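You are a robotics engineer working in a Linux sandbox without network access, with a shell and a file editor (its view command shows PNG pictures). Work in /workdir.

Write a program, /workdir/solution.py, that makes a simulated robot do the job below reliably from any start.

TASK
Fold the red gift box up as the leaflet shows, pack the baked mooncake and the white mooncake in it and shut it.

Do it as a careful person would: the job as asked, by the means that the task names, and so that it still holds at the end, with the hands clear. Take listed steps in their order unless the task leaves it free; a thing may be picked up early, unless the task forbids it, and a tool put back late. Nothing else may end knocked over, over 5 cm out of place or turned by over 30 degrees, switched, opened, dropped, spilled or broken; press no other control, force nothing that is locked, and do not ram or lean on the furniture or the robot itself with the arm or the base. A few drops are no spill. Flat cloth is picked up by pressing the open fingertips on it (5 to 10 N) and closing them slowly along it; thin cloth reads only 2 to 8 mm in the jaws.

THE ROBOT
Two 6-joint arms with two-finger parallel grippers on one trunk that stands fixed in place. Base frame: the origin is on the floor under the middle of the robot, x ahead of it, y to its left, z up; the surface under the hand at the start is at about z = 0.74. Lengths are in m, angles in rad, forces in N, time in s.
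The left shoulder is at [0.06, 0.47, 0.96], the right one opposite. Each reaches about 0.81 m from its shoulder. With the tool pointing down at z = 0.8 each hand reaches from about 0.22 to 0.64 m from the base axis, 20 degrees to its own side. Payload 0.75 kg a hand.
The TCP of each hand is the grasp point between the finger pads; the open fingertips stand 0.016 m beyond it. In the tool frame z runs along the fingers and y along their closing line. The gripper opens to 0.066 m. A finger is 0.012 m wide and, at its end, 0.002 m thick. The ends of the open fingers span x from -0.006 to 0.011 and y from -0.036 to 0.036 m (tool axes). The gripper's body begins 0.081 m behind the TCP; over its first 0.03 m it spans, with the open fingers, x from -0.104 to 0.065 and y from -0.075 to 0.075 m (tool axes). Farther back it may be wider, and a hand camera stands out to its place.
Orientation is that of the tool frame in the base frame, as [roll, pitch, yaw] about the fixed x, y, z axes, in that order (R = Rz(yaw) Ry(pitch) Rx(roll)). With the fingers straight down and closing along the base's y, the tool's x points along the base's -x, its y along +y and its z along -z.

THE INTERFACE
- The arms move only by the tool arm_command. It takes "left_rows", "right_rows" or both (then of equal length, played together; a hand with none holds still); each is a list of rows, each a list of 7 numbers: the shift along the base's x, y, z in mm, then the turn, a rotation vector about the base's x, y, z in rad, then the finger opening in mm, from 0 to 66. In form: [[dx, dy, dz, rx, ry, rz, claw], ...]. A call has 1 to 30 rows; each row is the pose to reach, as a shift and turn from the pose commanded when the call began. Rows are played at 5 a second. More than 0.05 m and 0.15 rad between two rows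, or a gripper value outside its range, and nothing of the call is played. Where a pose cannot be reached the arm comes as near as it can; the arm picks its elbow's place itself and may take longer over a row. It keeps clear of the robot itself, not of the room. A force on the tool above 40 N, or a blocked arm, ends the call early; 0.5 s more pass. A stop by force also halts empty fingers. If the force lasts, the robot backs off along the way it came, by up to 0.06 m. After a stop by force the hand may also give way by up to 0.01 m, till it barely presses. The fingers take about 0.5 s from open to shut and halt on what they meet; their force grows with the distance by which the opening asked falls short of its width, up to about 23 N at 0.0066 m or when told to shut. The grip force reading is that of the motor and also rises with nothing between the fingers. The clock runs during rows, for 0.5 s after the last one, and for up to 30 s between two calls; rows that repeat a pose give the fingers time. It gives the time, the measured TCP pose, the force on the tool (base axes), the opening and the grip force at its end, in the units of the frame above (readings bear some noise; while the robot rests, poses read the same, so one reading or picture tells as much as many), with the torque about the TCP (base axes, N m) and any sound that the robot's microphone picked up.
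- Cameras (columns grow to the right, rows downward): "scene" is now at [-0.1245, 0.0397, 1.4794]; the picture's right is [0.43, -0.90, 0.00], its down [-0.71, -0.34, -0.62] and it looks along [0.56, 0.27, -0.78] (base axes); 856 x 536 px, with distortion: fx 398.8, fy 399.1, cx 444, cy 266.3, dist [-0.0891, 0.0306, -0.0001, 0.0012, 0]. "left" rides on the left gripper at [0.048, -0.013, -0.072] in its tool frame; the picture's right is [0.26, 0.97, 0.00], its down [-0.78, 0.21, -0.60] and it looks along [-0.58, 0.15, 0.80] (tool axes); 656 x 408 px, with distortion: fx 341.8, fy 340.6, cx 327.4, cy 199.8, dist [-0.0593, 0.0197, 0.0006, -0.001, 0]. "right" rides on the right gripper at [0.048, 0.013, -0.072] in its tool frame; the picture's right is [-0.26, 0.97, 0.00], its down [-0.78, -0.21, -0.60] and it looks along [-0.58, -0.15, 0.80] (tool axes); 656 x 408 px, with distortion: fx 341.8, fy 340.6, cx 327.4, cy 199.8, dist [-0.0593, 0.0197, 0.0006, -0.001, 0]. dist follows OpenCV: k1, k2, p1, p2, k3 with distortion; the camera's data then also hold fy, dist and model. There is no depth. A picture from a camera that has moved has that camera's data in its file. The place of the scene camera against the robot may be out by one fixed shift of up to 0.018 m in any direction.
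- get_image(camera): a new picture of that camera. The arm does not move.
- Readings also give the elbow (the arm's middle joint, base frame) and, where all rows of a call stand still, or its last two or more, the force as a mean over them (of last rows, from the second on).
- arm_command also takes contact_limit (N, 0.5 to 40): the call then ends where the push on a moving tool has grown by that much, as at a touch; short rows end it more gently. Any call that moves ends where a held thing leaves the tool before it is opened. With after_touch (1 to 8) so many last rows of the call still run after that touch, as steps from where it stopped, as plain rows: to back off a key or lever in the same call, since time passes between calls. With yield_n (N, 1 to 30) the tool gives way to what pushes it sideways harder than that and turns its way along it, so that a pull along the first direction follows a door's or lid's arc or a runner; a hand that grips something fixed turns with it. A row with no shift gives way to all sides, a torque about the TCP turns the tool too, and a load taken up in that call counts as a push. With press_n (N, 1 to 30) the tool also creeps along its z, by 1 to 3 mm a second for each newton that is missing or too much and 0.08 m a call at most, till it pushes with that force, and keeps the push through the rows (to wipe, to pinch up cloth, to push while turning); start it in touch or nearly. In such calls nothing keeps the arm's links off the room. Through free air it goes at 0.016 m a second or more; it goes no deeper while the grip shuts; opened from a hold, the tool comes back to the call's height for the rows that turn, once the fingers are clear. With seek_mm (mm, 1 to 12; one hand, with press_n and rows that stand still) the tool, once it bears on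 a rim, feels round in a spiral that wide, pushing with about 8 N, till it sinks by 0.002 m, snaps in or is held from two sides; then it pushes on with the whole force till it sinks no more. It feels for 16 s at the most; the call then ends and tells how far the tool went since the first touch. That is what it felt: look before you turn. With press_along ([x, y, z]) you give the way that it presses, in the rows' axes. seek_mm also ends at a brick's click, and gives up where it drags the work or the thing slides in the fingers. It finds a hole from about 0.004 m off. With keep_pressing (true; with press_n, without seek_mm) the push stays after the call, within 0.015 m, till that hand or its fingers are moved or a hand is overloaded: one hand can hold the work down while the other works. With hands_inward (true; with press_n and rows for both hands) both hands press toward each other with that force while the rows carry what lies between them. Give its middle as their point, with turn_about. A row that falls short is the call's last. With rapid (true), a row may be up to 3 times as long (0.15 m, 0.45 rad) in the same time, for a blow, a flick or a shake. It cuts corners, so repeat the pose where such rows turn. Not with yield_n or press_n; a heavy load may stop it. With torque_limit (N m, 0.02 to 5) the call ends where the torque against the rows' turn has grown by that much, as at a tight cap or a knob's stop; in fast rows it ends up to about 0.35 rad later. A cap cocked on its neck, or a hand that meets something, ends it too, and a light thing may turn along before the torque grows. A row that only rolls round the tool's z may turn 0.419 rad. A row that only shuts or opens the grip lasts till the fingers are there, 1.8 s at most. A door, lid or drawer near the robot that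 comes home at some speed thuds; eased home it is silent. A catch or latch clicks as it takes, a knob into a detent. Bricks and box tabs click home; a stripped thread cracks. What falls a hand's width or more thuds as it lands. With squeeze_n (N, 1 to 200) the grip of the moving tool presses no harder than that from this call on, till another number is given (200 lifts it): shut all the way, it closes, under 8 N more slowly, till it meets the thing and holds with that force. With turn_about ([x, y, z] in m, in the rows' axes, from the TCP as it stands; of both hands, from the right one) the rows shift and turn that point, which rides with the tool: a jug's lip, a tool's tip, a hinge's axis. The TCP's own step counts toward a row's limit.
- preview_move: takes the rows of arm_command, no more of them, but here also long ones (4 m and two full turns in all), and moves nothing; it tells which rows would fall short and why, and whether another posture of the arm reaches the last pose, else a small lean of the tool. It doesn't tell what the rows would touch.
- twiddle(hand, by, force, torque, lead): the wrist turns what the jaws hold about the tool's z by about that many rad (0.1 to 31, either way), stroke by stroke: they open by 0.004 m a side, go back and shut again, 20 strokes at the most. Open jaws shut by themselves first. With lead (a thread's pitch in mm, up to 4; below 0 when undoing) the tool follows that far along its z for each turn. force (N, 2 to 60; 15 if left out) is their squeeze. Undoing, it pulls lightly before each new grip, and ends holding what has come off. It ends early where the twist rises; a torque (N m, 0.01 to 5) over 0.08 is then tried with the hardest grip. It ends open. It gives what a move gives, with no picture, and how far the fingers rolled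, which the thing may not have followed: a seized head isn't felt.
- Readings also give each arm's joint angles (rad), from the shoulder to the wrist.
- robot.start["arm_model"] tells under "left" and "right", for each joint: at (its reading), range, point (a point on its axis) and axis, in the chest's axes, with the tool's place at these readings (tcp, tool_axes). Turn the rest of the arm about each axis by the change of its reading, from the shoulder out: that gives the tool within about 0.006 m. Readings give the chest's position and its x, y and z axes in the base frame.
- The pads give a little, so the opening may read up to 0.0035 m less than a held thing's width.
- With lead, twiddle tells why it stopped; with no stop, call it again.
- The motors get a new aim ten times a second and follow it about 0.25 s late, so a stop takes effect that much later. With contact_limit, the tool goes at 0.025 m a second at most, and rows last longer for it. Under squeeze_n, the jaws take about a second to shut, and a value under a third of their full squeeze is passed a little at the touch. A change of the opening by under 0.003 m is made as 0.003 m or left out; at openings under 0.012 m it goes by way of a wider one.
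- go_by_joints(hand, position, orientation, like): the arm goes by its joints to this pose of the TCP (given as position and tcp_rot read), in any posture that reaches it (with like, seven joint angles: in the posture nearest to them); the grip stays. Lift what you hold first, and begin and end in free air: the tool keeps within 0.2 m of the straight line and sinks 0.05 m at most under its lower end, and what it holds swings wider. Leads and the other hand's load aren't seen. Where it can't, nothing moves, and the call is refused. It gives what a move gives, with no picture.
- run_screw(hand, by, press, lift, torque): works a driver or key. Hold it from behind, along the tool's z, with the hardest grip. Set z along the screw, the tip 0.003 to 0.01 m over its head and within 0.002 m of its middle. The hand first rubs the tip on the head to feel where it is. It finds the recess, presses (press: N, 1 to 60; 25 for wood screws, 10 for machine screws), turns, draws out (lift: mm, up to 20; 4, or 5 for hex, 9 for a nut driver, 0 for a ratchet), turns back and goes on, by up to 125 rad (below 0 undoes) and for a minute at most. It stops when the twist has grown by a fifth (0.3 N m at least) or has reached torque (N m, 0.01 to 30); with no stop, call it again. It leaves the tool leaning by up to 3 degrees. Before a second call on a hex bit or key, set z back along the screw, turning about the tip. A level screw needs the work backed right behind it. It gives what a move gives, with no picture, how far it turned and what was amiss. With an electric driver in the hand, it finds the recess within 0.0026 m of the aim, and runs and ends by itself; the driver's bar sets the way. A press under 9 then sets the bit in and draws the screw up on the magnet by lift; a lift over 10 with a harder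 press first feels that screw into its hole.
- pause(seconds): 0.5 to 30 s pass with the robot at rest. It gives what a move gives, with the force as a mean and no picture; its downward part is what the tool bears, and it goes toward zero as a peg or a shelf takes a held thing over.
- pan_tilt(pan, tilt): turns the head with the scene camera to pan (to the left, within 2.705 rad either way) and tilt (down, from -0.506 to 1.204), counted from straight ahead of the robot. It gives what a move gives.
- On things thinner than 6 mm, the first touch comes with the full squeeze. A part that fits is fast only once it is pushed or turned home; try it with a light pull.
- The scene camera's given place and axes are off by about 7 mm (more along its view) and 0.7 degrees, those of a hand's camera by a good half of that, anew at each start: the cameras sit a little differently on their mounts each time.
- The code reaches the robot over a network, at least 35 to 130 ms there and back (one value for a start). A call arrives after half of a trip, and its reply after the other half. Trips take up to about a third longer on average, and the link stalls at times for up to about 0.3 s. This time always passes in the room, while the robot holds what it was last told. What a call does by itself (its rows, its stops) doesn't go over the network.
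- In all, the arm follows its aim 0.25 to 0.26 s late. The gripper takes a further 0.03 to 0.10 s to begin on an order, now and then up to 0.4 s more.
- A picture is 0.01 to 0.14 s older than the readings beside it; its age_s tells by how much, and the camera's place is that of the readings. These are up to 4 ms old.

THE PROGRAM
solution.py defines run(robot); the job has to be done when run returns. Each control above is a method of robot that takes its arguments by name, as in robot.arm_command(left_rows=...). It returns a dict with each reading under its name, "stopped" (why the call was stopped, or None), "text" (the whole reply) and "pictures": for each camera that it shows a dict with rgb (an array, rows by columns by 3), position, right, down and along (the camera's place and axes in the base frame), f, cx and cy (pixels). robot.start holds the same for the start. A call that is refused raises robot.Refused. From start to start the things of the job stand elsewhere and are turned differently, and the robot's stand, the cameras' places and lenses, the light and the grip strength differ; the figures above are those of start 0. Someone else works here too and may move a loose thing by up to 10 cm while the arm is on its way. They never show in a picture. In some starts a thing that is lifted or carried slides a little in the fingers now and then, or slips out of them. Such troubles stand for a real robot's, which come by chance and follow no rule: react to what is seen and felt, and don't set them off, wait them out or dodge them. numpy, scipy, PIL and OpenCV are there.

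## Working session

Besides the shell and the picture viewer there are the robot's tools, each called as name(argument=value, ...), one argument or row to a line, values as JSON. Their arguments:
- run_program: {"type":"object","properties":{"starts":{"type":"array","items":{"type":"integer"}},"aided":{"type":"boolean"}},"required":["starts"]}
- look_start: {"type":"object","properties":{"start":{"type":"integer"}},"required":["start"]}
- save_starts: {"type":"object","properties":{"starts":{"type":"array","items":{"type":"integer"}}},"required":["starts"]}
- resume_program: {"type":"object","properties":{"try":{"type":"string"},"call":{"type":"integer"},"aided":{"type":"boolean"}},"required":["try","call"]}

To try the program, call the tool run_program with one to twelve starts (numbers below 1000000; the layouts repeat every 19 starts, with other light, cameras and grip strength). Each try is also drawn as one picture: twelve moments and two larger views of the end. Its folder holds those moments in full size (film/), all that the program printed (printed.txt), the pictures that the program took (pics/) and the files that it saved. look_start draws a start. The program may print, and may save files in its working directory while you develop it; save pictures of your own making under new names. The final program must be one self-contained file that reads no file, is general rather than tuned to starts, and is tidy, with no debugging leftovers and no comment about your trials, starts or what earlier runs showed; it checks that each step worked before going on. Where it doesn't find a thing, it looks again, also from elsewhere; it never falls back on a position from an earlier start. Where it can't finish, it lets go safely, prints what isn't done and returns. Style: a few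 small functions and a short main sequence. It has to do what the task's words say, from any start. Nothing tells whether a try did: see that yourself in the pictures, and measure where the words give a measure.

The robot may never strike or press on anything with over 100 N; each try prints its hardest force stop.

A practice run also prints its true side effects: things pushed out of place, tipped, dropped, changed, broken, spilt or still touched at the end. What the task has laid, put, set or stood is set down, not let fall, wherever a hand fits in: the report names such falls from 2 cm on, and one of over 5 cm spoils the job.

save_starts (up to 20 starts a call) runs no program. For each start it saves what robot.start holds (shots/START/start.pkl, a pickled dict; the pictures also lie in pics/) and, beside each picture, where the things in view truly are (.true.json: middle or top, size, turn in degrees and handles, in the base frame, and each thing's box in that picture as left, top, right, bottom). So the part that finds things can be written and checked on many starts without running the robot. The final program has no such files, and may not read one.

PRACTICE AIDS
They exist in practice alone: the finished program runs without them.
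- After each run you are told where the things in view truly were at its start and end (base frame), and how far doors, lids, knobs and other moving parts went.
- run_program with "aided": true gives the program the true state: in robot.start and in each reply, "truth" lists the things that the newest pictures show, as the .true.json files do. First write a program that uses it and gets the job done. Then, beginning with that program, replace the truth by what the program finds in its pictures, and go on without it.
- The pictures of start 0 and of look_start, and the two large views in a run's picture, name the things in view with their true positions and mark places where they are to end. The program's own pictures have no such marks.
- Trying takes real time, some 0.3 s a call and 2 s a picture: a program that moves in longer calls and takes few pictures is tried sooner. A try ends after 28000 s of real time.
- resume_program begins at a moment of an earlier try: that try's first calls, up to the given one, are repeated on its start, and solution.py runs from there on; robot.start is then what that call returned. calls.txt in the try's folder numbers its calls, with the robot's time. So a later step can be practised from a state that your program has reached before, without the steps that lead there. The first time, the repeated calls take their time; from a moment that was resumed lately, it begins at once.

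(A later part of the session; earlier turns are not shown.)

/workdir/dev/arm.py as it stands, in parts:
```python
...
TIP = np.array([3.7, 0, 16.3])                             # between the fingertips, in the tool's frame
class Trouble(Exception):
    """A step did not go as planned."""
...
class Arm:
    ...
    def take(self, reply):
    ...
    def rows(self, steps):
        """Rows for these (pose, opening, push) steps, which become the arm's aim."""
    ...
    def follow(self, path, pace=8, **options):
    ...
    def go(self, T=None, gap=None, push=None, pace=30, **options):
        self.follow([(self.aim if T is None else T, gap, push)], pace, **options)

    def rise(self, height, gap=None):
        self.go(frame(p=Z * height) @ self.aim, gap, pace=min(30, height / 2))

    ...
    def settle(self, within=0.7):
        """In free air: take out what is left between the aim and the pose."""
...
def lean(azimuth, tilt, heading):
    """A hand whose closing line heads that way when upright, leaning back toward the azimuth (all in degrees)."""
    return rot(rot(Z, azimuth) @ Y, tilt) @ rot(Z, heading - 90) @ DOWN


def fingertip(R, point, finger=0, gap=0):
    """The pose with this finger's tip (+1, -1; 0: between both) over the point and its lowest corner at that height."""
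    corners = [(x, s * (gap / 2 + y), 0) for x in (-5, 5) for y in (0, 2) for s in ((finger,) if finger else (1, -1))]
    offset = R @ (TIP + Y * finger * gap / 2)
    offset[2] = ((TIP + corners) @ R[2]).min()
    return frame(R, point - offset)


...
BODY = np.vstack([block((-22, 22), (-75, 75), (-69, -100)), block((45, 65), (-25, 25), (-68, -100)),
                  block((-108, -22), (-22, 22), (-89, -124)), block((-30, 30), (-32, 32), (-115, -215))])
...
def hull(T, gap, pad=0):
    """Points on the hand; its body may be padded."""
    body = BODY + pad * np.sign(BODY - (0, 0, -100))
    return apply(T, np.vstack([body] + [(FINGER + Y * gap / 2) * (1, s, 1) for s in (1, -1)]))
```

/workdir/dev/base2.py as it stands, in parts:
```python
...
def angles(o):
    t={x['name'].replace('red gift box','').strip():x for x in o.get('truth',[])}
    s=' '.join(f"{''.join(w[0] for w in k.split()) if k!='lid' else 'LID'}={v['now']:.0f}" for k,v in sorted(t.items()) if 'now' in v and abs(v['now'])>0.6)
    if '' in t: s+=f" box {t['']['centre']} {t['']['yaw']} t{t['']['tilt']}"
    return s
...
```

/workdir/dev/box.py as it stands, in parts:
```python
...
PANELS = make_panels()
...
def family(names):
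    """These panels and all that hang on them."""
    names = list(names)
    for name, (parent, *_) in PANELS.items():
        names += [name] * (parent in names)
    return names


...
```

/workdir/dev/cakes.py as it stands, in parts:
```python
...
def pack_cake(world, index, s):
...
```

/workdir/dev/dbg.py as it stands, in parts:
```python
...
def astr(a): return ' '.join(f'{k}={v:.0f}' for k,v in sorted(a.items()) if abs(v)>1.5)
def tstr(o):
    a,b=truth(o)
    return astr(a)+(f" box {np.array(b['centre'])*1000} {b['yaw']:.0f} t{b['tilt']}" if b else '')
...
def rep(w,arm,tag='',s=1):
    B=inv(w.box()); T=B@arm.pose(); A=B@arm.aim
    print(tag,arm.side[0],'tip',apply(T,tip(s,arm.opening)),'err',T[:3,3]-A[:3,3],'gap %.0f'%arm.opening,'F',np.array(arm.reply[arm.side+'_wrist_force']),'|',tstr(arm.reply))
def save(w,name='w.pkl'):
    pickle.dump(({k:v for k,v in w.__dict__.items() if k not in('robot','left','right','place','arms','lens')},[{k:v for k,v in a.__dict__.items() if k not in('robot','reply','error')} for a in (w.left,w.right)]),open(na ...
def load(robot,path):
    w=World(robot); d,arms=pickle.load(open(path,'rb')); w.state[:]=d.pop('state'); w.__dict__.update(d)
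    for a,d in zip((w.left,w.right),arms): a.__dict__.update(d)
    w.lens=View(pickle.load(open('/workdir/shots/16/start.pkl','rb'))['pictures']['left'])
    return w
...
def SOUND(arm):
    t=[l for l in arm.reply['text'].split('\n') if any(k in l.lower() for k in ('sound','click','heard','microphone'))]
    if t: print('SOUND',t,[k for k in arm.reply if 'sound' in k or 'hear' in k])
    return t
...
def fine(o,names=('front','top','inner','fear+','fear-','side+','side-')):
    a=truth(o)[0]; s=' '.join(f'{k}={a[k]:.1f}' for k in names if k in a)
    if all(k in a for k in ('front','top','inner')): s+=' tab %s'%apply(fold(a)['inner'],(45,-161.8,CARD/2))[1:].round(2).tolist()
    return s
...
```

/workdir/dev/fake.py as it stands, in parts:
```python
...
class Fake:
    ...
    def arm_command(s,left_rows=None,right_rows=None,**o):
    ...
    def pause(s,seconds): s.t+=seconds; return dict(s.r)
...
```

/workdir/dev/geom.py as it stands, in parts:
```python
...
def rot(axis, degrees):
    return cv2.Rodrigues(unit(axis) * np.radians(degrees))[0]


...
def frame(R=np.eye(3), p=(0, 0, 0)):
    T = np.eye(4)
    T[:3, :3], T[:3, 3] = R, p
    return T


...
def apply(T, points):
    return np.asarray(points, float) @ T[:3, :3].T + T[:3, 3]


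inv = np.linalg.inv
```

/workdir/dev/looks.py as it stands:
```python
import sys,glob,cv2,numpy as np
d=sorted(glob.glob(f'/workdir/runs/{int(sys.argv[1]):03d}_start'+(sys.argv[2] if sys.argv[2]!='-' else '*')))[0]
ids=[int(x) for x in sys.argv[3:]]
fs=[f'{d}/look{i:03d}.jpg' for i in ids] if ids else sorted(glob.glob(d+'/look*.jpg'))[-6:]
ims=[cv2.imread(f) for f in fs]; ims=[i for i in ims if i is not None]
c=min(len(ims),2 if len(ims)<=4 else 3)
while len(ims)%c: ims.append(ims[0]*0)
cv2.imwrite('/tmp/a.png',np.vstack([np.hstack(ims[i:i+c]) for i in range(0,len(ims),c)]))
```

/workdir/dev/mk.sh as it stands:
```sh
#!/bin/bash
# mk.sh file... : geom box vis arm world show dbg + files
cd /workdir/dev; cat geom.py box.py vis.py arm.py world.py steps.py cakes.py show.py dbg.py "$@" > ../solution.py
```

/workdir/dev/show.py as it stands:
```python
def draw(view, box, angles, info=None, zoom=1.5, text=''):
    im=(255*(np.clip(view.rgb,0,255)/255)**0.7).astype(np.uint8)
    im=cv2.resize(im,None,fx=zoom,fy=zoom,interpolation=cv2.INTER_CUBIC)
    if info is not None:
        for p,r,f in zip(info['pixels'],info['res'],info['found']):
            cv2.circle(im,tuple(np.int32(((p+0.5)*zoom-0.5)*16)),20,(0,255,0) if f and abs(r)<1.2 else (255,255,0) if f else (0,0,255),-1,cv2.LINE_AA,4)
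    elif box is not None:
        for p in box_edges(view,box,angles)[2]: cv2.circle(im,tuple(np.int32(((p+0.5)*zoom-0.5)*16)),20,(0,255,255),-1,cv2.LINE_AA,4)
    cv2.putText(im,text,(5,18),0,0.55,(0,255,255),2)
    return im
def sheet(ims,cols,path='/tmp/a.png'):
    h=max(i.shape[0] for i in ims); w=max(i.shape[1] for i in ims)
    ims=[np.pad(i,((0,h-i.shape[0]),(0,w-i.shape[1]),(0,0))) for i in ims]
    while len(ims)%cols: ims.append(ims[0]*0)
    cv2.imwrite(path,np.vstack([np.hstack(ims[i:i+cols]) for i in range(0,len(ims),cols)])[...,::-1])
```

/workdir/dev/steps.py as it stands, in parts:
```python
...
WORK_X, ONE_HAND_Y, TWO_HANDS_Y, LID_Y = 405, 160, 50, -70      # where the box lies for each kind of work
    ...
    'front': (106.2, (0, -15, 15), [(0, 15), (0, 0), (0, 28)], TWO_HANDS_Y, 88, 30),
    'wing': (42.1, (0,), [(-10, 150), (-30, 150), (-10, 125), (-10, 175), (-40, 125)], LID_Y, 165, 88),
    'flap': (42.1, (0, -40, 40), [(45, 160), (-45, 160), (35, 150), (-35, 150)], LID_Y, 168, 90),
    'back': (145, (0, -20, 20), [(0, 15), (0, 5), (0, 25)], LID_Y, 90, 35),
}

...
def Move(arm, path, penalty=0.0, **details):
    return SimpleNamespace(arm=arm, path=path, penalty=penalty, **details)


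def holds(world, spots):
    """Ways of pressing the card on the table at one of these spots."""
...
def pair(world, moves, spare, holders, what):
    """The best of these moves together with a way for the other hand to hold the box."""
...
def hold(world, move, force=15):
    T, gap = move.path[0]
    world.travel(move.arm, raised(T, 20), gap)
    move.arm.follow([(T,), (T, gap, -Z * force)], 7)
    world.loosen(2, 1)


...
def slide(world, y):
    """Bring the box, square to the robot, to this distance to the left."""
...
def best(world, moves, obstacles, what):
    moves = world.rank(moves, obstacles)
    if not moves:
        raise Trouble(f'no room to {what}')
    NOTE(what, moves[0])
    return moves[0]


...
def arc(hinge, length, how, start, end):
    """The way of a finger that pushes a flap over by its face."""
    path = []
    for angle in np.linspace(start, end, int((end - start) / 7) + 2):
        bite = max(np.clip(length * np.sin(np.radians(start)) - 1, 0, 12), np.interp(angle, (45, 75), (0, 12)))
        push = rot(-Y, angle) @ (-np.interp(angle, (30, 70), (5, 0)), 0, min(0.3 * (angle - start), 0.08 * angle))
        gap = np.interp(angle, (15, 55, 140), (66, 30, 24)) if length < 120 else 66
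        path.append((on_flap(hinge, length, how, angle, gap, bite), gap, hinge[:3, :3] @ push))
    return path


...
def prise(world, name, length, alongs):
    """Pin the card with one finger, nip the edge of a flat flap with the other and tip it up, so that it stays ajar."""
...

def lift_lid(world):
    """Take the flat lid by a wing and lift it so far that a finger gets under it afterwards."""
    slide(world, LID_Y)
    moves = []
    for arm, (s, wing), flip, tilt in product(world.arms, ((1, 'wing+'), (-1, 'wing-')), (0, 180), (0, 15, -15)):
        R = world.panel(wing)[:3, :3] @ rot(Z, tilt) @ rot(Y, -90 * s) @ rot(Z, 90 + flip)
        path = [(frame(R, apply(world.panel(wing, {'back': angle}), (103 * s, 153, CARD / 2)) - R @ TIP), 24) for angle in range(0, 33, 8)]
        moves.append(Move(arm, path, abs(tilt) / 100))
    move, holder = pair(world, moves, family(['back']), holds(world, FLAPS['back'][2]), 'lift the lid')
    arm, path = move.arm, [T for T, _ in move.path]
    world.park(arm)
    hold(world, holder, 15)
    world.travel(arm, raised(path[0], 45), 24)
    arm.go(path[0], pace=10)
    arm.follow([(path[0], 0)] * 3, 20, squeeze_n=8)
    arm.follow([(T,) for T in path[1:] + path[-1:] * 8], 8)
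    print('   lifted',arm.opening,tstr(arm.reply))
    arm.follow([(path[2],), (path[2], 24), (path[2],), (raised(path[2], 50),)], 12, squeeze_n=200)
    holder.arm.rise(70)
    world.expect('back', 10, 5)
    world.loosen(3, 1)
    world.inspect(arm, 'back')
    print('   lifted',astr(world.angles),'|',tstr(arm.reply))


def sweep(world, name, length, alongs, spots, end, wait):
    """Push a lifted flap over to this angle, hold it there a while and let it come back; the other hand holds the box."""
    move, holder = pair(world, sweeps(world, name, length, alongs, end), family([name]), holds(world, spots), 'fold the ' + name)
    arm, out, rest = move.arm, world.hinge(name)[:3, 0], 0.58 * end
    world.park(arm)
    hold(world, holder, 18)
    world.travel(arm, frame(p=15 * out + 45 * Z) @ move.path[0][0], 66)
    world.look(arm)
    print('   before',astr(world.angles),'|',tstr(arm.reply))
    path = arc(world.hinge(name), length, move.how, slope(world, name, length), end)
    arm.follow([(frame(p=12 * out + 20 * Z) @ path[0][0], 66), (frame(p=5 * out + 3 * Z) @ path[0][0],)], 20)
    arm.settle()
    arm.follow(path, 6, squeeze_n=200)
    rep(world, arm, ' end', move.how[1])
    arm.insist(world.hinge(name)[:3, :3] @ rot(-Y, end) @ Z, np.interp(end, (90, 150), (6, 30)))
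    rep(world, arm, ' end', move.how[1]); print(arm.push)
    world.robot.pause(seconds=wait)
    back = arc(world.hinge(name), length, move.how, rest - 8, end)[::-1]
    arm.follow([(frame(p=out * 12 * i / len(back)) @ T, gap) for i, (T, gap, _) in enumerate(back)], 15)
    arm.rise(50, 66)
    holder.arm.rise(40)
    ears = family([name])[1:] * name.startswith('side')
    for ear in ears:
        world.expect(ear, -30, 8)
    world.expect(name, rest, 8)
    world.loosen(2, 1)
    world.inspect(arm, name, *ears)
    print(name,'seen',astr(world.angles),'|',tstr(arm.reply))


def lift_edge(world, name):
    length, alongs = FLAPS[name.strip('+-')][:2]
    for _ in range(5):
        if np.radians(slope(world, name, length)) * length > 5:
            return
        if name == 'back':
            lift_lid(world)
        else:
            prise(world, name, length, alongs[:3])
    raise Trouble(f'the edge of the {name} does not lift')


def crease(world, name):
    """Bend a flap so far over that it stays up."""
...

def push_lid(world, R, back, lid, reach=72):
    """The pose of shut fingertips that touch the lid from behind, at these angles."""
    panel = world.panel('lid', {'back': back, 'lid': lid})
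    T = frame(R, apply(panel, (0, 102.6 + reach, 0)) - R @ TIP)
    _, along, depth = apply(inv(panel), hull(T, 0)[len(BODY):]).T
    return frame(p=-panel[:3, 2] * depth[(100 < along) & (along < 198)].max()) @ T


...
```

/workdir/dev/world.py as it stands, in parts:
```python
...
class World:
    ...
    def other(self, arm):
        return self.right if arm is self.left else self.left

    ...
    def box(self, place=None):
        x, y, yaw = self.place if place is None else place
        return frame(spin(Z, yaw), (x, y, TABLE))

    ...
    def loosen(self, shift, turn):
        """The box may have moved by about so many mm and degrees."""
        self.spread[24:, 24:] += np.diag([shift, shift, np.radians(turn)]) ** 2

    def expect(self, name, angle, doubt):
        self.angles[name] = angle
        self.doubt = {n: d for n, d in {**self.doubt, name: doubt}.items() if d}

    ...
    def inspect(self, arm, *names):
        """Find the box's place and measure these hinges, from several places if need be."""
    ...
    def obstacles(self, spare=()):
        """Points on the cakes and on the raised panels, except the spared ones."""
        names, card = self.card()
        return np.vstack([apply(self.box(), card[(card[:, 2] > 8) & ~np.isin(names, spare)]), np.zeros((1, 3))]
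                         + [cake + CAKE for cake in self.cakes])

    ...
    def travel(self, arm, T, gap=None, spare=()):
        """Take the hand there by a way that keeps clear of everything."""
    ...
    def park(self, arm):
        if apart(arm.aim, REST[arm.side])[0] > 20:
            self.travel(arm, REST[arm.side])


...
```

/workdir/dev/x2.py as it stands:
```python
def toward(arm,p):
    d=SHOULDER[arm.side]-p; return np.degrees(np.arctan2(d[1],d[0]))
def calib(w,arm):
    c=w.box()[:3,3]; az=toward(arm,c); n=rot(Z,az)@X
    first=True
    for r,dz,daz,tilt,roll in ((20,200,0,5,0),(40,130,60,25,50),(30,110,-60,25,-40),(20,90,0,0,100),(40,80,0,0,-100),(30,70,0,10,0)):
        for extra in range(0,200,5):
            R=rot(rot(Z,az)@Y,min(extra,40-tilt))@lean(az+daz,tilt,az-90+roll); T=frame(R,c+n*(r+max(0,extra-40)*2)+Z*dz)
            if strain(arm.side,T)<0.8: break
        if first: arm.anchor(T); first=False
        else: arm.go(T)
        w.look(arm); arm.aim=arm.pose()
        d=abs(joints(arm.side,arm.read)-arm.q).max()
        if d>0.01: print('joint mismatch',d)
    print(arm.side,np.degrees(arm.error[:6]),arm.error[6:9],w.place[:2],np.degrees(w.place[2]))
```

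```bash
cd /workdir/dev; python3 - <<'E'
s=open('steps.py').read()
i=s.index("def push_lid(")
s=s[:i]+'''def on_lid(world, name, R, total, flap=0):
    """The pose of shut fingertips on the outside of the lid or its flap, with the lid at this angle to the table."""
    back, (crease, spot, end) = min(total - max(world.angles['lid'], 0), 87), (102, 168, 196) if name == 'lid' else (196, 224, 238)
    panel = world.panel(name, {'back': back, 'lid': total - back, 'flap': flap})
    T = frame(R, apply(panel, (0, spot, 0)) - R @ TIP)
    _, along, depth = apply(inv(panel), hull(T, 0)[len(BODY):]).T
    return frame(p=-panel[:3, 2] * depth[(crease < along) & (along < end)].max()) @ T


def closing(world, how, totals):
    """The way of the fingertips that push the lid through these angles."""
    azimuth, tilt, flip = how
    return [(on_lid(world, 'lid', world.box()[:3, :3] @ lean(azimuth, np.interp(total, (90, 140), (35, tilt)), azimuth + flip), total), 0)
            for total in totals]


def shut_lid(world):
    """Push the lid down; the other hand first holds the front wall, then tucks the flap in behind it."""
    slide(world, LID_Y)
    start, flap = world.angles['back'] + world.angles['lid'] - 8, world.angles['flap']
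    moves = [Move(arm, closing(world, how, np.linspace(start, 180, 12)), abs(how[0] - 90) / 200, how=how)
             for arm, how in product(world.arms, product((90, 110, 130, 70), (20, 30, 40), (90, -90)))]
    move = best(world, moves, world.obstacles(list(PANELS)), 'shut the lid')
    arm, helper, point = move.arm, world.other(move.arm), apply(world.box(), (0, -47, 54.3))
    holder = best(world, [Move(helper, [(fingertip(world.box()[:3, :3] @ lean(-90, tilt, flip - 90), point), 0)], 0.2 * (flip > 0))
                          for tilt, flip in product((42, 47), (90, -90))], world.obstacles(list(PANELS)), 'hold the front wall')
    R, ahead = holder.path[0][0][:3, :3], -world.box()[:3, 1]
    world.park(arm)
    hold(world, holder, 18)
    path = closing(world, move.how, np.linspace(start, 138, 15))
    world.travel(arm, frame(p=30 * Z - 20 * ahead) @ path[0][0], 0)
    arm.go(path[0][0], pace=12)
    arm.follow(path, 7); rep(world,arm,' in')
    over = on_lid(world, 'flap', R, 138, flap - 25)
    helper.follow([(helper.aim,), (frame(p=35 * ahead + 10 * Z) @ helper.aim,), (frame(p=30 * ahead) @ over,), (over,)], 12)
    helper.settle()
    rep(world,arm,' alone')
    stages = [(138, flap - 25), (142, flap), (146, 75), (147, 90), (148, 101), (154, 102), (161, 99)]
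    for a, b in zip(stages, stages[1:]):
        steps = np.linspace(a, b, 5)[1:]
        reply = world.robot.arm_command(**{
            arm.side + '_rows': arm.rows([(T, 0, -2 * Z) for T, _ in closing(world, move.how, steps[:, 0])]),
            helper.side + '_rows': helper.rows([(on_lid(world, 'flap', R, *step), 0, np.zeros(3)) for step in steps])})
        arm.take(reply); helper.take(reply)
        rep(world,arm,' %d %d'%b); rep(world,helper,'       ')
    helper.go(frame(p=30 * ahead + 30 * Z) @ helper.aim, pace=10)
    rep(world,arm,' alone')
    arm.follow([(T, 0, -4 * Z) for T, _ in closing(world, move.how, np.linspace(161, 183, 5))], 5); rep(world,arm,' down'); SOUND(arm)
    arm.go(push=-10 * Z, pace=5); rep(world,arm,' F10'); SOUND(arm)
    T=arm.aim
    arm.follow([(frame(p=60*Z)@T,),(frame(p=100*Z+40*Y)@T,),(frame(p=110*Z+150*Y)@T,)],10)
    N=('back','lid','flap','wing+','wing-','bear+','bear-','front')
    for s in (0.5,5,30): print('off',fine(world.robot.pause(seconds=s),N))
'''
s=s.replace("LID_Y, 165, 88),","LID_Y, 160, 90),").replace("LID_Y, 168, 90),","LID_Y, 95, 42),")
s=s.replace("""    world.expect('back', 10, 5)
""","""    world.expect('back', 10, 5)
    world.expect('lid', 0, 1.5)
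""")
open('steps.py','w').write(s)
E
cat e39.py; cat > e44.py <<'E'
def run(robot):
    w=load(robot,'/workdir/runs/069_start16/w1.pkl'); a=w.left; b=w.right
    try:
        for n in ('wing+','wing-','flap'): crease(w,n)
        save(w,'w1.pkl'); robot.pause(seconds=0.51)
        crease(w,'back')
        pack_cake(w,0,1); pack_cake(w,1,-1); w.cakes=[]
        w.inspect(b)
        save(w,'w2.pkl'); robot.pause(seconds=0.52)
        shut_lid(w)
    finally: save(w); robot.pause(seconds=0.53)
E
./mk.sh x2.py e44.py; cd ..; python3 dev/fake.py | grep -v tip
```

```text
def run(robot):
    w=load(robot,'/workdir/runs/069_start16/w1.pkl'); a=w.left; b=w.right
    for name, angle in zip(['front','top','inner','side+', 'side-', 'fear+', 'fear-'], (89.5, 85, 94, 91, 91, 89.6, 89.6)): w.expect(name,angle,0)
    try:
        for name in ('wing+','wing-','flap'): crease(w,name)
    finally: save(w); robot.pause(seconds=0.52)
  plan slide the box | l cost 0.44 tilt 30 az -157 cam 23
   lag [ 5.8 -3.4  0. ]
   stroke 0 [405. -70.] 4.4 -> [405. -70.] 4.4 
  plan fold the wing+ | l cost 0.46 tilt 31 az 78 cam -80 | r cost 0.61 tilt 40 az -146 cam 34
   before bear+=94 bear-=89 fear+=90 fear-=90 flap=14 front=94 inner=92 side+=91 side-=89 top=85 wing+=14 wing-=13 | 
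[ -4.4  -0.3 -12. ]
wing+ seen bear+=94 bear-=89 fear+=90 fear-=90 flap=14 front=94 inner=92 side+=91 side-=89 top=85 wing+=93 wing-=13 | 
  plan fold the wing- | r cost 0.57 tilt 27 az -126 cam -79 | l cost 0.22 tilt 40 az 83 cam -97
   before bear+=94 bear-=89 fear+=90 fear-=90 flap=14 front=94 inner=92 side+=91 side-=89 top=85 wing+=93 wing-=13 | 
[  4.4   0.3 -12. ]
wing- seen bear+=94 bear-=89 fear+=90 fear-=90 flap=14 front=94 inner=92 side+=91 side-=89 top=85 wing+=93 wing-=93 | 
  plan fold the flap | l cost 0.46 tilt 27 az 45 cam 178 | r cost 0.71 tilt 40 az -149 cam 31
   before bear+=94 bear-=89 fear+=90 fear-=90 flap=14 front=94 inner=92 side+=91 side-=89 top=85 wing+=93 wing-=93 | 
[ 0.6 -7.5 -0.7]
flap seen bear+=94 bear-=89 fear+=90 fear-=90 flap=55 front=94 inner=92 side+=91 side-=89 top=85 wing+=93 wing-=93 | 
  plan lift the lid | l cost 0.24 tilt 3 az 4 cam 94 | r cost 0.38 tilt 15 az -80 cam 100
   lifted 0.0 
   lifted back=10 bear+=94 bear-=89 fear+=90 fear-=90 flap=55 front=94 inner=92 side+=91 side-=89 top=85 wing+=93 wing-=93 | 
  plan fold the back | l cost 0.63 tilt 21 az 124 cam 7 | r cost 0.67 tilt 30 az 180 cam -0
   before back=10 bear+=94 bear-=89 fear+=90 fear-=90 flap=55 front=94 inner=92 side+=91 side-=89 top=85 wing+=93 wing-=93 | 
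[ 0.5 -7.2  0. ]
back seen back=52 bear+=94 bear-=89 fear+=90 fear-=90 flap=55 front=94 inner=92 side+=91 side-=89 top=85 wing+=93 wing-=93 | 
  plan pack a cake | r cost 0.48 tilt 8 az -126 cam -126
grip 0.0 0.0
grip 0.0 0.0
  plan pack a cake | r cost 0.59 tilt 8 az -126 cam -126
grip 0.0 0.0
grip 0.0 0.0
  plan shut the lid | l cost 0.47 tilt 35 az 94 cam -86
  plan hold the front wall | r cost 0.01 tilt 42 az -86 cam -86
off 
off 
off 
sim 303.46000000000015 calls 128 cpu 11.570783376693726
```

```bash
cd /workdir/dev; sed -i "2a\\    for name, angle in zip(['front','top','inner','side+', 'side-', 'fear+', 'fear-'], (89.5, 85, 94, 91, 91, 89.6, 89.6)): w.expect(name,angle,0)" e44.py; head -4 e44.py; ./mk.sh x2.py e44.py
```

```text
def run(robot):
    w=load(robot,'/workdir/runs/069_start16/w1.pkl'); a=w.left; b=w.right
    for name, angle in zip(['front','top','inner','side+', 'side-', 'fear+', 'fear-'], (89.5, 85, 94, 91, 91, 89.6, 89.6)): w.expect(name,angle,0)
    try:
```

resume_program(
  try="069_start16",
  call=595,
  aided=true,
)

```text
start 16: the program crashed; ended at 1179 s after 112 calls; force stops 0; side effects: gift box is still touched; picture: runs/077_start16/film.png
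truly, at the start (base frame, m): red gift box middle [0.441, 0.205, 0.741], turned -12.0 degrees; baked mooncake middle [0.414, -0.09, 0.755], turned -27.0 degrees; red gift box inside top [0.441, 0.207, 0.743], turned -12.0 degrees; white mooncake middle [0.461, -0.22, 0.755], turned -89.0 degrees; red gift box left front ear middle [0.32, 0.152, 0.741], turned to -0.0 degrees (shut 90.0, open 0.0); red gift box left side middle [0.336, 0.228, 0.741], turned to -0.0 degrees (shut 90.0, open 0.0); red gift box front wall middle [0.425, 0.13, 0.741], turned to -0.0 degrees (shut 90.0, open 0.0); red gift box wall top middle [0.419, 0.102, 0.741], turned to -0.0 degrees (shut 90.0, open 0.0); red gift box inner wall middle [0.413, 0.074, 0.741], turned to -0.0 degrees (shut 90.0, open 0.0); red gift box left back ear middle [0.353, 0.303, 0.741], turned to 0.0 degrees (shut 90.0, open 0.0); red gift box back wall middle [0.457, 0.281, 0.741], turned to -0.0 degrees (shut 90.0, open 0.0); red gift box left lid wing middle [0.381, 0.373, 0.741], turned to 0.0 degrees (shut 90.0, open 0.0); red gift box right front ear middle [0.529, 0.107, 0.741], turned to -0.0 degrees (shut 90.0, open 0.0); red gift box right side middle [0.546, 0.183, 0.741], turned to -0.0 degrees (shut 90.0, open 0.0); red gift box lid middle [0.473, 0.351, 0.741], turned to -0.0 degrees (shut 90.0, open 0.0); red gift box right back ear middle [0.562, 0.258, 0.741], turned to 0.0 degrees (shut 90.0, open 0.0)
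truly, at the end (base frame, m): red gift box middle [0.409, -0.073, 0.741], turned 8.0 degrees; baked mooncake middle [0.537, -0.177, 0.755], turned -27.0 degrees; red gift box inside top [0.408, -0.071, 0.743], turned 8.0 degrees; white mooncake middle [0.461, -0.22, 0.755], turned -89.0 degrees; red gift box inner wall middle [0.415, -0.117, 0.768], turned to 92.9 degrees (shut 90.0, open 0.0); red gift box front wall middle [0.416, -0.124, 0.767], turned to 89.5 degrees (shut 90.0, open 0.0); red gift box wall top middle [0.415, -0.121, 0.793], turned to 86.3 degrees (shut 90.0, open 0.0); red gift box right front ear middle [0.466, -0.114, 0.766], turned to 89.6 degrees (shut 90.0, open 0.0); red gift box right back ear middle [0.454, -0.019, 0.766], turned to 92.0 degrees (shut 90.0, open 0.0); red gift box left back ear middle [0.35, -0.032, 0.767], turned to 89.1 degrees (shut 90.0, open 0.0); red gift box right side middle [0.489, -0.062, 0.767], turned to 91.1 degrees (shut 90.0, open 0.0); red gift box back wall middle [0.398, 0.004, 0.744], turned to 5.0 degrees (shut 90.0, open 0.0); red gift box left side middle [0.328, -0.084, 0.767], turned to 90.7 degrees (shut 90.0, open 0.0); red gift box lid middle [0.389, 0.075, 0.748], turned to -2.2 degrees (shut 90.0, open 0.0); red gift box right lid wing middle [0.462, 0.086, 0.766], turned to 99.2 degrees (shut 90.0, open 0.0); red gift box left lid wing middle [0.314, 0.066, 0.766], turned to 95.8 degrees (shut 90.0, open 0.0)
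truly, parts that move: red gift box left front ear turns from 90 (shut) to 0 (open) degrees: -0 at the start, -0 to 89.6 on the way, 89.6 at the end; red gift box left side turns from 90 (shut) to 0 (open) degrees: -0 at the start, -0 to 90.7 on the way, 90.7 at the end; red gift box front wall turns from 90 (shut) to 0 (open) degrees: -0 at the start, -0 to 89.5 on the way, 89.5 at the end; red gift box wall top turns from 90 (shut) to 0 (open) degrees: -0 at the start, -0 to 86.3 on the way, 86.3 at the end; red gift box inner wall turns from 90 (shut) to 0 (open) degrees: -0 at the start, -0 to 92.9 on the way, 92.9 at the end; red gift box left back ear turns from 90 (shut) to 0 (open) degrees: 0 at the start, 0 to 89.2 on the way, 89.1 at the end; red gift box back wall turns from 90 (shut) to 0 (open) degrees: -0 at the start, -0.1 to 25.7 on the way, 5 at the end; red gift box left lid wing turns from 90 (shut) to 0 (open) degrees: 0 at the start, 0 to 167.3 on the way, 95.8 at the end
 az -155 cam 25
look 11 l n 205 share 0.75 step [ 1.2 -2.5 -1.3] [0.  0.  0.2] back=6 bear+=92 bear-=89 fear+=90 fear-=90 flap=49 front=90 inner=94 side+=91 side-=91 top=85 wing+=97 wing-=94
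   before back=6 bear+=92 bear-=89 fear+=90 fear-=90 flap=49 front=90 inner=94 side+=91 side-=91 top=85 wing+=97 wing-=94 | back=7 bear+=92 bear-=89 flap=50 front=90 inner=93 side+=91 side-=91 top=86 wing+=99 wing-=96 box [409. -71. 741.] 8 t0
 end l tip [ -4.7  48.6 139.4] err [-5.1 -4.   3.9] gap 66 F [-5.   8.1 -0.6] | back=5 bear+=92 bear-=89 fear+=90 front=90 inner=93 lid=-2 side+=91 side-=91 top=86 wing+=99 wing-=96 box [410. -70. 741.] 8 t0
 end l tip [ -4.7  48.6 139.4] err [-5.1 -4.   3.9] gap 66 F [-5.   8.1 -0.6] | back=5 bear+=92 bear-=89 fear+=90 front=90 inner=93 lid=-2 side+=91 side-=91 top=86 wing+=99 wing-=96 box [410. -70. 741.] 8 t0
[ 1.  -7.1  0. ]
look 12 l n 402 share 0.79 step [ 0.7 -0.6  0.4] [-0.3 -0.2  0.4] back=4 bear+=92 bear-=89 fear+=90 fear-=90 flap=49 front=90 inner=94 side+=91 side-=91 top=85 wing+=97 wing-=93
back seen back=4 bear+=92 bear-=89 fear+=90 fear-=90 flap=49 front=90 inner=94 side+=91 side-=91 top=85 wing+=97 wing-=93 | back=6 bear+=92 bear-=89 fear+=90 flap=47 front=90 inner=93 lid=-2 side+=91 side-=91 top=86 wing+=99 box [408. -73. 741.] 8 t0
  plan fold the back | l cost 0.67 tilt 21 az 127 cam 11 | r cost 0.42 tilt 15 az -81 cam 99
   before back=4 bear+=92 bear-=90 fear+=90 fear-=90 flap=45 front=90 inner=94 side+=91 side-=91 top=85 wing+=97 wing-=92 | back=6 bear+=92 bear-=89 fear+=90 flap=47 front=90 inner=93 lid=-2 side+=91 side-=91 top=86 wing-=96 box [408. -73. 741.] 8 t0
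Traceback (most recent call last):
  File "solution.py", line 1407, in run
    crease(w,'back')
    ~~~~~~^^^^^^^^^^
  File "solution.py", line 1041, in crease
    sweep(world, name, length, alongs, [(-x if '-' in name else x, y) for x, y in spots], end, 3)
    ~~~~~^^^^^^^^^^^^^^^^^^^^^^^^^^^^^^^^^^^^^^^^^^^^^^^^^^^^^^^^^^^^^^^^^^^^^^^^^^^^^^^^^^^^^^^^
  File "solution.py", line 1003, in sweep
    arm.follow(path, 6, squeeze_n=200)
    ~~~~~~~~~~^^^^^^^^^^^^^^^^^^^^^^^^
  File "solution.py", line 499, in follow
    raise Trouble(f'the {self.side} arm stopped short: {why}')
<run_path>.Trouble: the left arm stopped short: out of reach
```

```bash
cd /workdir; cut -c1-330 runs/077_start16/printed.txt | sed 's/bear+=.. bear-=.. //g; s/front=.. inner=.. //g; s/side+=.. side-=.. top=.. //g; s/fear+=.. fear-=.. //g' | head -40; grep -n pause runs/077_start16/calls.txt | tail -6; ls runs/077_start16/pics | tail -3; python3 dev/looks.py 77 - 9 10 11 12
```

```text
  plan slide the box | l cost 0.47 tilt 40 az -157 cam 23
   lag [-5.8 -7.7 -0. ]
look 1 l n 207 share 0.78 step [ -3.7 -14.   -0.5] [ 0.5 -0.  -3. ] flap=15 wing+=14 wing-=13
   stroke 0 [405. -70.] 4.4 -> [420.9 -57.6] 7.3 14 box [421. -58. 742.] 7 t0
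  plan slide the box | l cost 0.23 tilt 30 az -178 cam 2
   lag [-10.6  -7.3   0. ]
look 2 l n 231 share 0.78 step [-2.3 -2.1 -1.2] [ 0.2  0.3 -1.2] flap=15 wing+=14 wing-=13
   stroke 0 [405. -70.] 7.3 -> [409.4 -66.4] 8.5 14 box [409. -66. 742.] 9 t0
  plan fold the wing+ | l cost 0.37 tilt 31 az 82 cam -76 | r cost 0.61 tilt 40 az -145 cam 35
   before flap=15 wing+=13 wing-=13 | fear-=90 flap=14 inner=93 wing+=14 wing-=14 box [409. -66. 742.] 9 t0
 end l tip [ 44.9 168.1   8.9] err [-4.2  3.5 -6.7] gap 24 F [1.9 0.5 6.2] | flap=14 wing+=172 wing-=14 box [410. -64. 742.] 10 t0
 end l tip [ 44.9 168.1   8.9] err [-4.2  3.5 -6.7] gap 24 F [1.9 0.5 6.2] | flap=14 wing+=172 wing-=14 box [410. -64. 742.] 10 t0
[ -4.3  -0.6 -12. ]
look 4 l n 336 share 0.78 step [-1.4  3.7  0.2] [ 0.6  0.4 -1. ] flap=15 wing+=101 wing-=14
wing+ seen flap=15 wing+=101 wing-=14 | flap=14 wing+=99 wing-=14 box [410. -67. 742.] 10 t0
  plan slide the box | l cost 0.28 tilt 20 az -170 cam -170
   lag [ 2.3 -2.1  0. ]
   stroke -10 [401.9 -73.4] -0.0 -> [409.  -71.3] 8.6 14 box [410. -70. 742.] 9 t0
  plan fold the wing- | r cost 0.51 tilt 27 az -122 cam -75 | l cost 0.21 tilt 40 az 82 cam -98
   before flap=14 wing+=99 wing-=15 | flap=14 wing+=99 wing-=14 box [410. -70. 742.] 9 t0
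 end r tip [-47.8 161.4   9.7] err [ 1.7 -3.1 -5.6] gap 25 F [-4.5 -5.1  3.8] | flap=14 wing+=99 wing-=166 box [413. -69. 742.] 9 t0
 end r tip [-47.8 161.4   9.7] err [ 1.7 -3.1 -5.6] gap 25 F [-4.5 -5.1  3.8] | flap=14 wing+=99 wing-=166 box [413. -69. 742.] 9 t0
[  4.3   0.7 -12. ]
wing- seen flap=14 wing+=96 wing-=98 | flap=14 wing+=99 wing-=96 box [411. -67. 742.] 9 t0
  plan fold the flap | l cost 0.09 tilt 21 az 69 cam -174 | r cost 0.78 tilt 40 az -67 cam 113
   before flap=14 wing+=96 wing-=98 | flap=14 wing+=99 wing-=96 box [411. -66. 742.] 9 t0
 end l tip [  3.  193.2  35.6] err [ 2.9 -0.8  2.6] gap 26 F [-4.3  7.3  2.9] | flap=91 wing+=99 wing-=96 box [410. -68. 742.] 8 t0
 end l tip [  3.  193.2  35.6] err [ 2.9 -0.8  2.6] gap 26 F [-4.3  7.3  2.9] | flap=91 wing+=99 wing-=96 box [410. -68. 742.] 8 t0
[ 1.2 -7.5 -0.7]
flap seen flap=52 wing+=97 wing-=97 | flap=51 wing+=99 wing-=96 box [409. -70. 741.] 8 t0
  plan lift the lid | l cost 0.08 tilt 16 az 74 cam 100 | r cost 0.38 tilt 15 az -80 cam 100
   lifted 2.9 back=26 flap=51 lid=4 wing+=99 wing-=96 box [409. -70. 741.] 8 t0
   lifted back=7 flap=50 wing+=97 wing-=97 | back=7 flap=50 wing+=99 wing-=96 box [408. -72. 741.] 8 t0
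  plan fold the back | l cost 0.65 tilt 21 az 128 cam 11 | r cost 0.74 tilt 30 az -155 cam 25
look 11 l n 205 share 0.75 step [ 1.2 -2.5 -1.3] [0.  0.  0.2] back=6 flap=49 wing+=97 wing-=94
   before back=6 flap=49 wing+=97 wing-=94 | back=7 flap=50 wing+=99 wing-=96 box [409. -71. 741.] 8 t0
 end l tip [ -4.7  48.6 139.4] err [-5.1 -4.   3.9] gap 66 F [-5.   8.1 -0.6] | back=5 fear+=90 lid=-2 wing+=99 wing-=96 box [410. -70. 741.] 8 t0
 end l tip [ -4.7  48.6 139.4] err [-5.1 -4.   3.9] gap 66 F [-5.   8.1 -0.6] | back=5 fear+=90 lid=-2 wing+=99 wing-=96 box [410. -70. 741.] 8 t0
[ 1.  -7.1  0. ]
look 12 l n 402 share 0.79 step [ 0.7 -0.6  0.4] [-0.3 -0.2  0.4] back=4 flap=49 wing+=97 wing-=93
617:617 953.4 s pause
643:643 1016.7 s pause
657:657 1053.3 s pause
663:663 1063.0 s pause
688:688 1129.6 s pause
707:707 1179.0 s pause
766_left.png
772_left.json
772_left.png
```

View /tmp/a.png

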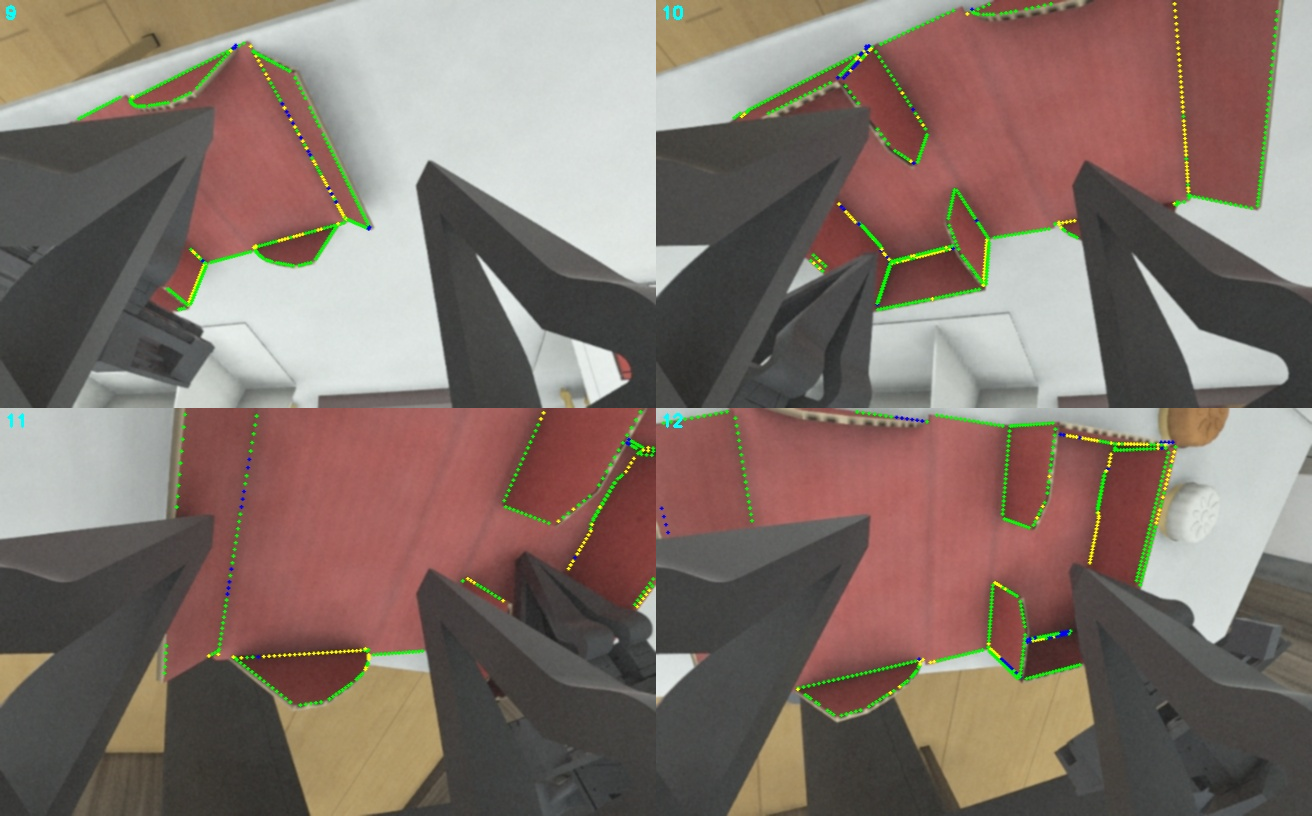

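```bash
cd /workdir/dev; python3 - <<'E'
s=open('steps.py').read()
i=s.index("def lift_lid("); j=s.index("def sweep(")
s=s[:i]+s[j:]
s=s.replace("""        if name == 'back':
            lift_lid(world)
        else:
            prise(world, name, length, alongs[:3])
""","""        prise(world, name, length, alongs[:3])
""")
s=s.replace("    'back': (145, (0, -20, 20), [(0, 15), (0, 5), (0, 25)], LID_Y, 90, 35),\n","")
s=s.replace(" if length < 120 else 66","")
i=s.index("def on_lid("); j=s.index("    over = on_lid(")
s=s[:i]+'''def lid_angles(world, total):
    """The back wall's and the lid's angles when the lid is pushed to this angle to the table."""
    back = min(total - max(world.angles['lid'], 0), 87)
    return {'back': back, 'lid': total - back}


def touching(panel, R, spot, profile):
    """The pose of shut fingers that touch a panel's outside near this spot; the profile says how the card runs there."""
    T = frame(R, apply(panel, (0, spot, 0)) - R @ TIP)
    _, along, depth = apply(inv(panel), hull(T, 0)[len(BODY):]).T
    return frame(p=-panel[:3, 2] * (depth - np.interp(along, *profile, 200, 200)).max()) @ T


def closing(world, how, totals):
    """The way of fingertips that get under the flap and push the lid through these angles."""
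    azimuth, tilt, flip = how
    out, _, up = rot(-Y, min(world.angles['flap'], 85)) @ X * 42
    return [(touching(world.panel('lid', lid_angles(world, total)),
                      world.box()[:3, :3] @ lean(azimuth, np.interp(total, (0, 90, 140), (47, 35, tilt)), azimuth + flip),
                      np.interp(total, (15, 70), (196 + 0.6 * out, 168)), ((102, 196, 196 + out), (0, 0, up))), 0)
            for total in totals]


def lid_pushes(world, end):
    start = world.angles['back'] + world.angles['lid']
    return [Move(arm, closing(world, how, np.linspace(start, end, 18)), abs(how[0] - 90) / 200, how=how)
            for arm, how in product(world.arms, product((90, 110, 130, 70), (20, 30, 40), (90, -90)))]


def push_lid(world, move, holder):
    world.park(move.arm)
    hold(world, holder, 18)
    world.travel(move.arm, frame(p=25 * world.box()[:3, 1]) @ move.path[0][0], 0)
    move.arm.follow(move.path, 8)
    rep(world,move.arm,' in')


def raise_back(world):
    """Stand the back wall up against its ears; it then leans back half way."""
    for _ in range(4):
        slide(world, LID_Y)
        move, holder = pair(world, lid_pushes(world, 98), family(['back']), holds(world, [(0, 15), (0, 5), (0, 25)]), 'raise the back wall')
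        push_lid(world, move, holder)
        world.robot.pause(seconds=2)
        move.arm.follow(closing(world, move.how, (80, 62, 45)), 15)
        move.arm.go(frame(p=35 * world.box()[:3, 1]) @ move.arm.aim, pace=15)
        holder.arm.rise(70)
        world.expect('back', 44, 6)
        world.expect('lid', 1, 2)
        world.loosen(3, 1)
        world.inspect(holder.arm, 'back')
        print('back seen',astr(world.angles),'|',tstr(holder.arm.reply))
        if world.angles['back'] > 35:
            return
    raise Trouble('the back wall does not stay up')


def shut_lid(world):
    """Push the lid down; the other hand first holds the front wall, then tucks the flap in behind it."""
    slide(world, LID_Y)
    move, flap = best(world, lid_pushes(world, 138), world.obstacles(list(PANELS)), 'shut the lid'), world.angles['flap']
    arm, helper, point = move.arm, world.other(move.arm), apply(world.box(), (0, -47, 54.3))
    holder = best(world, [Move(helper, [(fingertip(world.box()[:3, :3] @ lean(-90, tilt, flip - 90), point), 0)], 0.2 * (flip > 0))
                          for tilt, flip in product((42, 47), (90, -90))], world.obstacles(list(PANELS)), 'hold the front wall')
    R, ahead = holder.path[0][0][:3, :3], -world.box()[:3, 1]

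    def on_flap(total, flap):
        return touching(world.panel('flap', {**lid_angles(world, total), 'flap': flap}), R, 224, ((196, 238), (0, 0)))

    push_lid(world, move, holder)
'''+s[j:]
s=s.replace("on_lid(world, 'flap', R, 138, flap - 25)","on_flap(138, flap - 25)").replace("on_lid(world, 'flap', R, *step)","on_flap(*step)")
open('steps.py','w').write(s)
E
cat > e45.py <<'E'
def run(robot):
    w=load(robot,'/workdir/runs/077_start16/w1.pkl'); a=w.left; b=w.right
    try:
        raise_back(w)
        pack_cake(w,0,1); pack_cake(w,1,-1); w.cakes=[]
        w.inspect(b)
        save(w,'w2.pkl'); robot.pause(seconds=0.52)
        shut_lid(w)
    finally: save(w); robot.pause(seconds=0.53)
E
./mk.sh x2.py e45.py; cd ..; python3 dev/fake.py | cut -c1-150
```

```text
  plan raise the back wall | l cost 0.54 tilt 47 az 98 cam 98 | r cost 0.39 tilt 15 az -80 cam 100
 in l tip [ -1.2  48.2 113.9] err [-1.2 -2.2 -3.9] gap 0 F [0.  1.  0.2] | 
back seen back=44 bear+=92 bear-=88 fear+=90 fear-=90 flap=52 front=90 inner=94 side+=91 side-=91 top=85 wing+=97 wing-=97 | 
  plan pack a cake | r cost 0.48 tilt 8 az -122 cam -122
grip 0.0 0.0
grip 0.0 0.0
  plan pack a cake | r cost 0.56 tilt 8 az 138 cam -42
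grip 0.0 0.0
grip 0.0 0.0
  plan shut the lid | l cost 0.45 tilt 41 az 98 cam 98
  plan hold the front wall | r cost 0.04 tilt 42 az -82 cam -82
 in l tip [-1.2  4.1 93.6] err [-1.2 -2.6 -3.7] gap 0 F [0.  1.  0.2] | 
 alone l tip [-1.2  4.1 93.6] err [-1.2 -2.6 -3.7] gap 0 F [0.  1.  0.2] | 
 142 52 l tip [-1.6  2.5 86.9] err [-1.6 -1.3 -7. ] gap 0 F [0.  1.  0.2] | 
        r tip [ -1.5 -50.   98.6] err [-1.3 -2.5 -7.7] gap 0 F [ 0.1 -0.1 -0.1] | 
 146 75 l tip [-1.7  0.  83.5] err [-1.6 -1.3 -7. ] gap 0 F [0.  1.  0.2] | 
        r tip [ -2.7 -43.3  80.8] err [-2.5  2.  -6. ] gap 0 F [ 0.1 -0.1 -0.1] | 
 147 90 l tip [-1.7 -0.6 82.7] err [-1.6 -1.3 -7. ] gap 0 F [0.  1.  0.2] | 
        r tip [  0.5 -38.3  77.2] err [ 0.5  3.2 -3.5] gap 0 F [ 0.1 -0.1 -0.1] | 
 148 101 l tip [-1.7 -1.2 81.8] err [-1.6 -1.3 -7. ] gap 0 F [0.  1.  0.2] | 
        r tip [  0.4 -35.1  73. ] err [ 0.4  3.2 -3.5] gap 0 F [ 0.1 -0.1 -0.1] | 
 154 102 l tip [-2.  -4.7 76.6] err [-1.9 -1.5 -6.9] gap 0 F [0.  1.  0.2] | 
        r tip [ -2.  -43.2  59. ] err [-1.8 -2.8 -7.6] gap 0 F [ 0.1 -0.1 -0.1] | 
 161 99 l tip [-2.  -7.8 69.8] err [-1.9 -1.4 -6.9] gap 0 F [0.  1.  0.2] | 
        r tip [ -2.1 -46.   47.9] err [-2.  -2.8 -7.6] gap 0 F [ 0.1 -0.1 -0.1] | 
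 alone l tip [-2.  -7.8 69.8] err [-1.9 -1.4 -6.9] gap 0 F [0.  1.  0.2] | 
 down l tip [ -2.9 -11.1  43.7] err [ -2.8  -0.  -10. ] gap 0 F [0.  1.  0.2] | 
 F10 l tip [-5.1 -7.3 34.6] err [ -4.8   3.6 -19. ] gap 0 F [0.  1.  0.2] | 
off 
off 
off 
sim 149.35000000000005 calls 60 cpu 3.1799471378326416
```

```bash
cd /workdir/dev; sed -i "s/R, 224, ((196/R, 221, ((196/; s/(161, 99)/(160, 99)/; s/np.linspace(161, 183, 5)/np.linspace(160, 183, 5)/" steps.py; sed -i "s/^def astr(a): .*/def astr(a): return ' '.join(f'{k}={v:.0f}' for k,v in sorted(a.items()) if abs(v)>1.5 and not (a.get('top',0)>80 and a.get('inner',0)>88 and k[:3] in ('fro','top','inn','sid','fea','bea') and abs(v-90)<6))/" dbg.py; ./mk.sh x2.py e45.py
```

```text
(no output)
```

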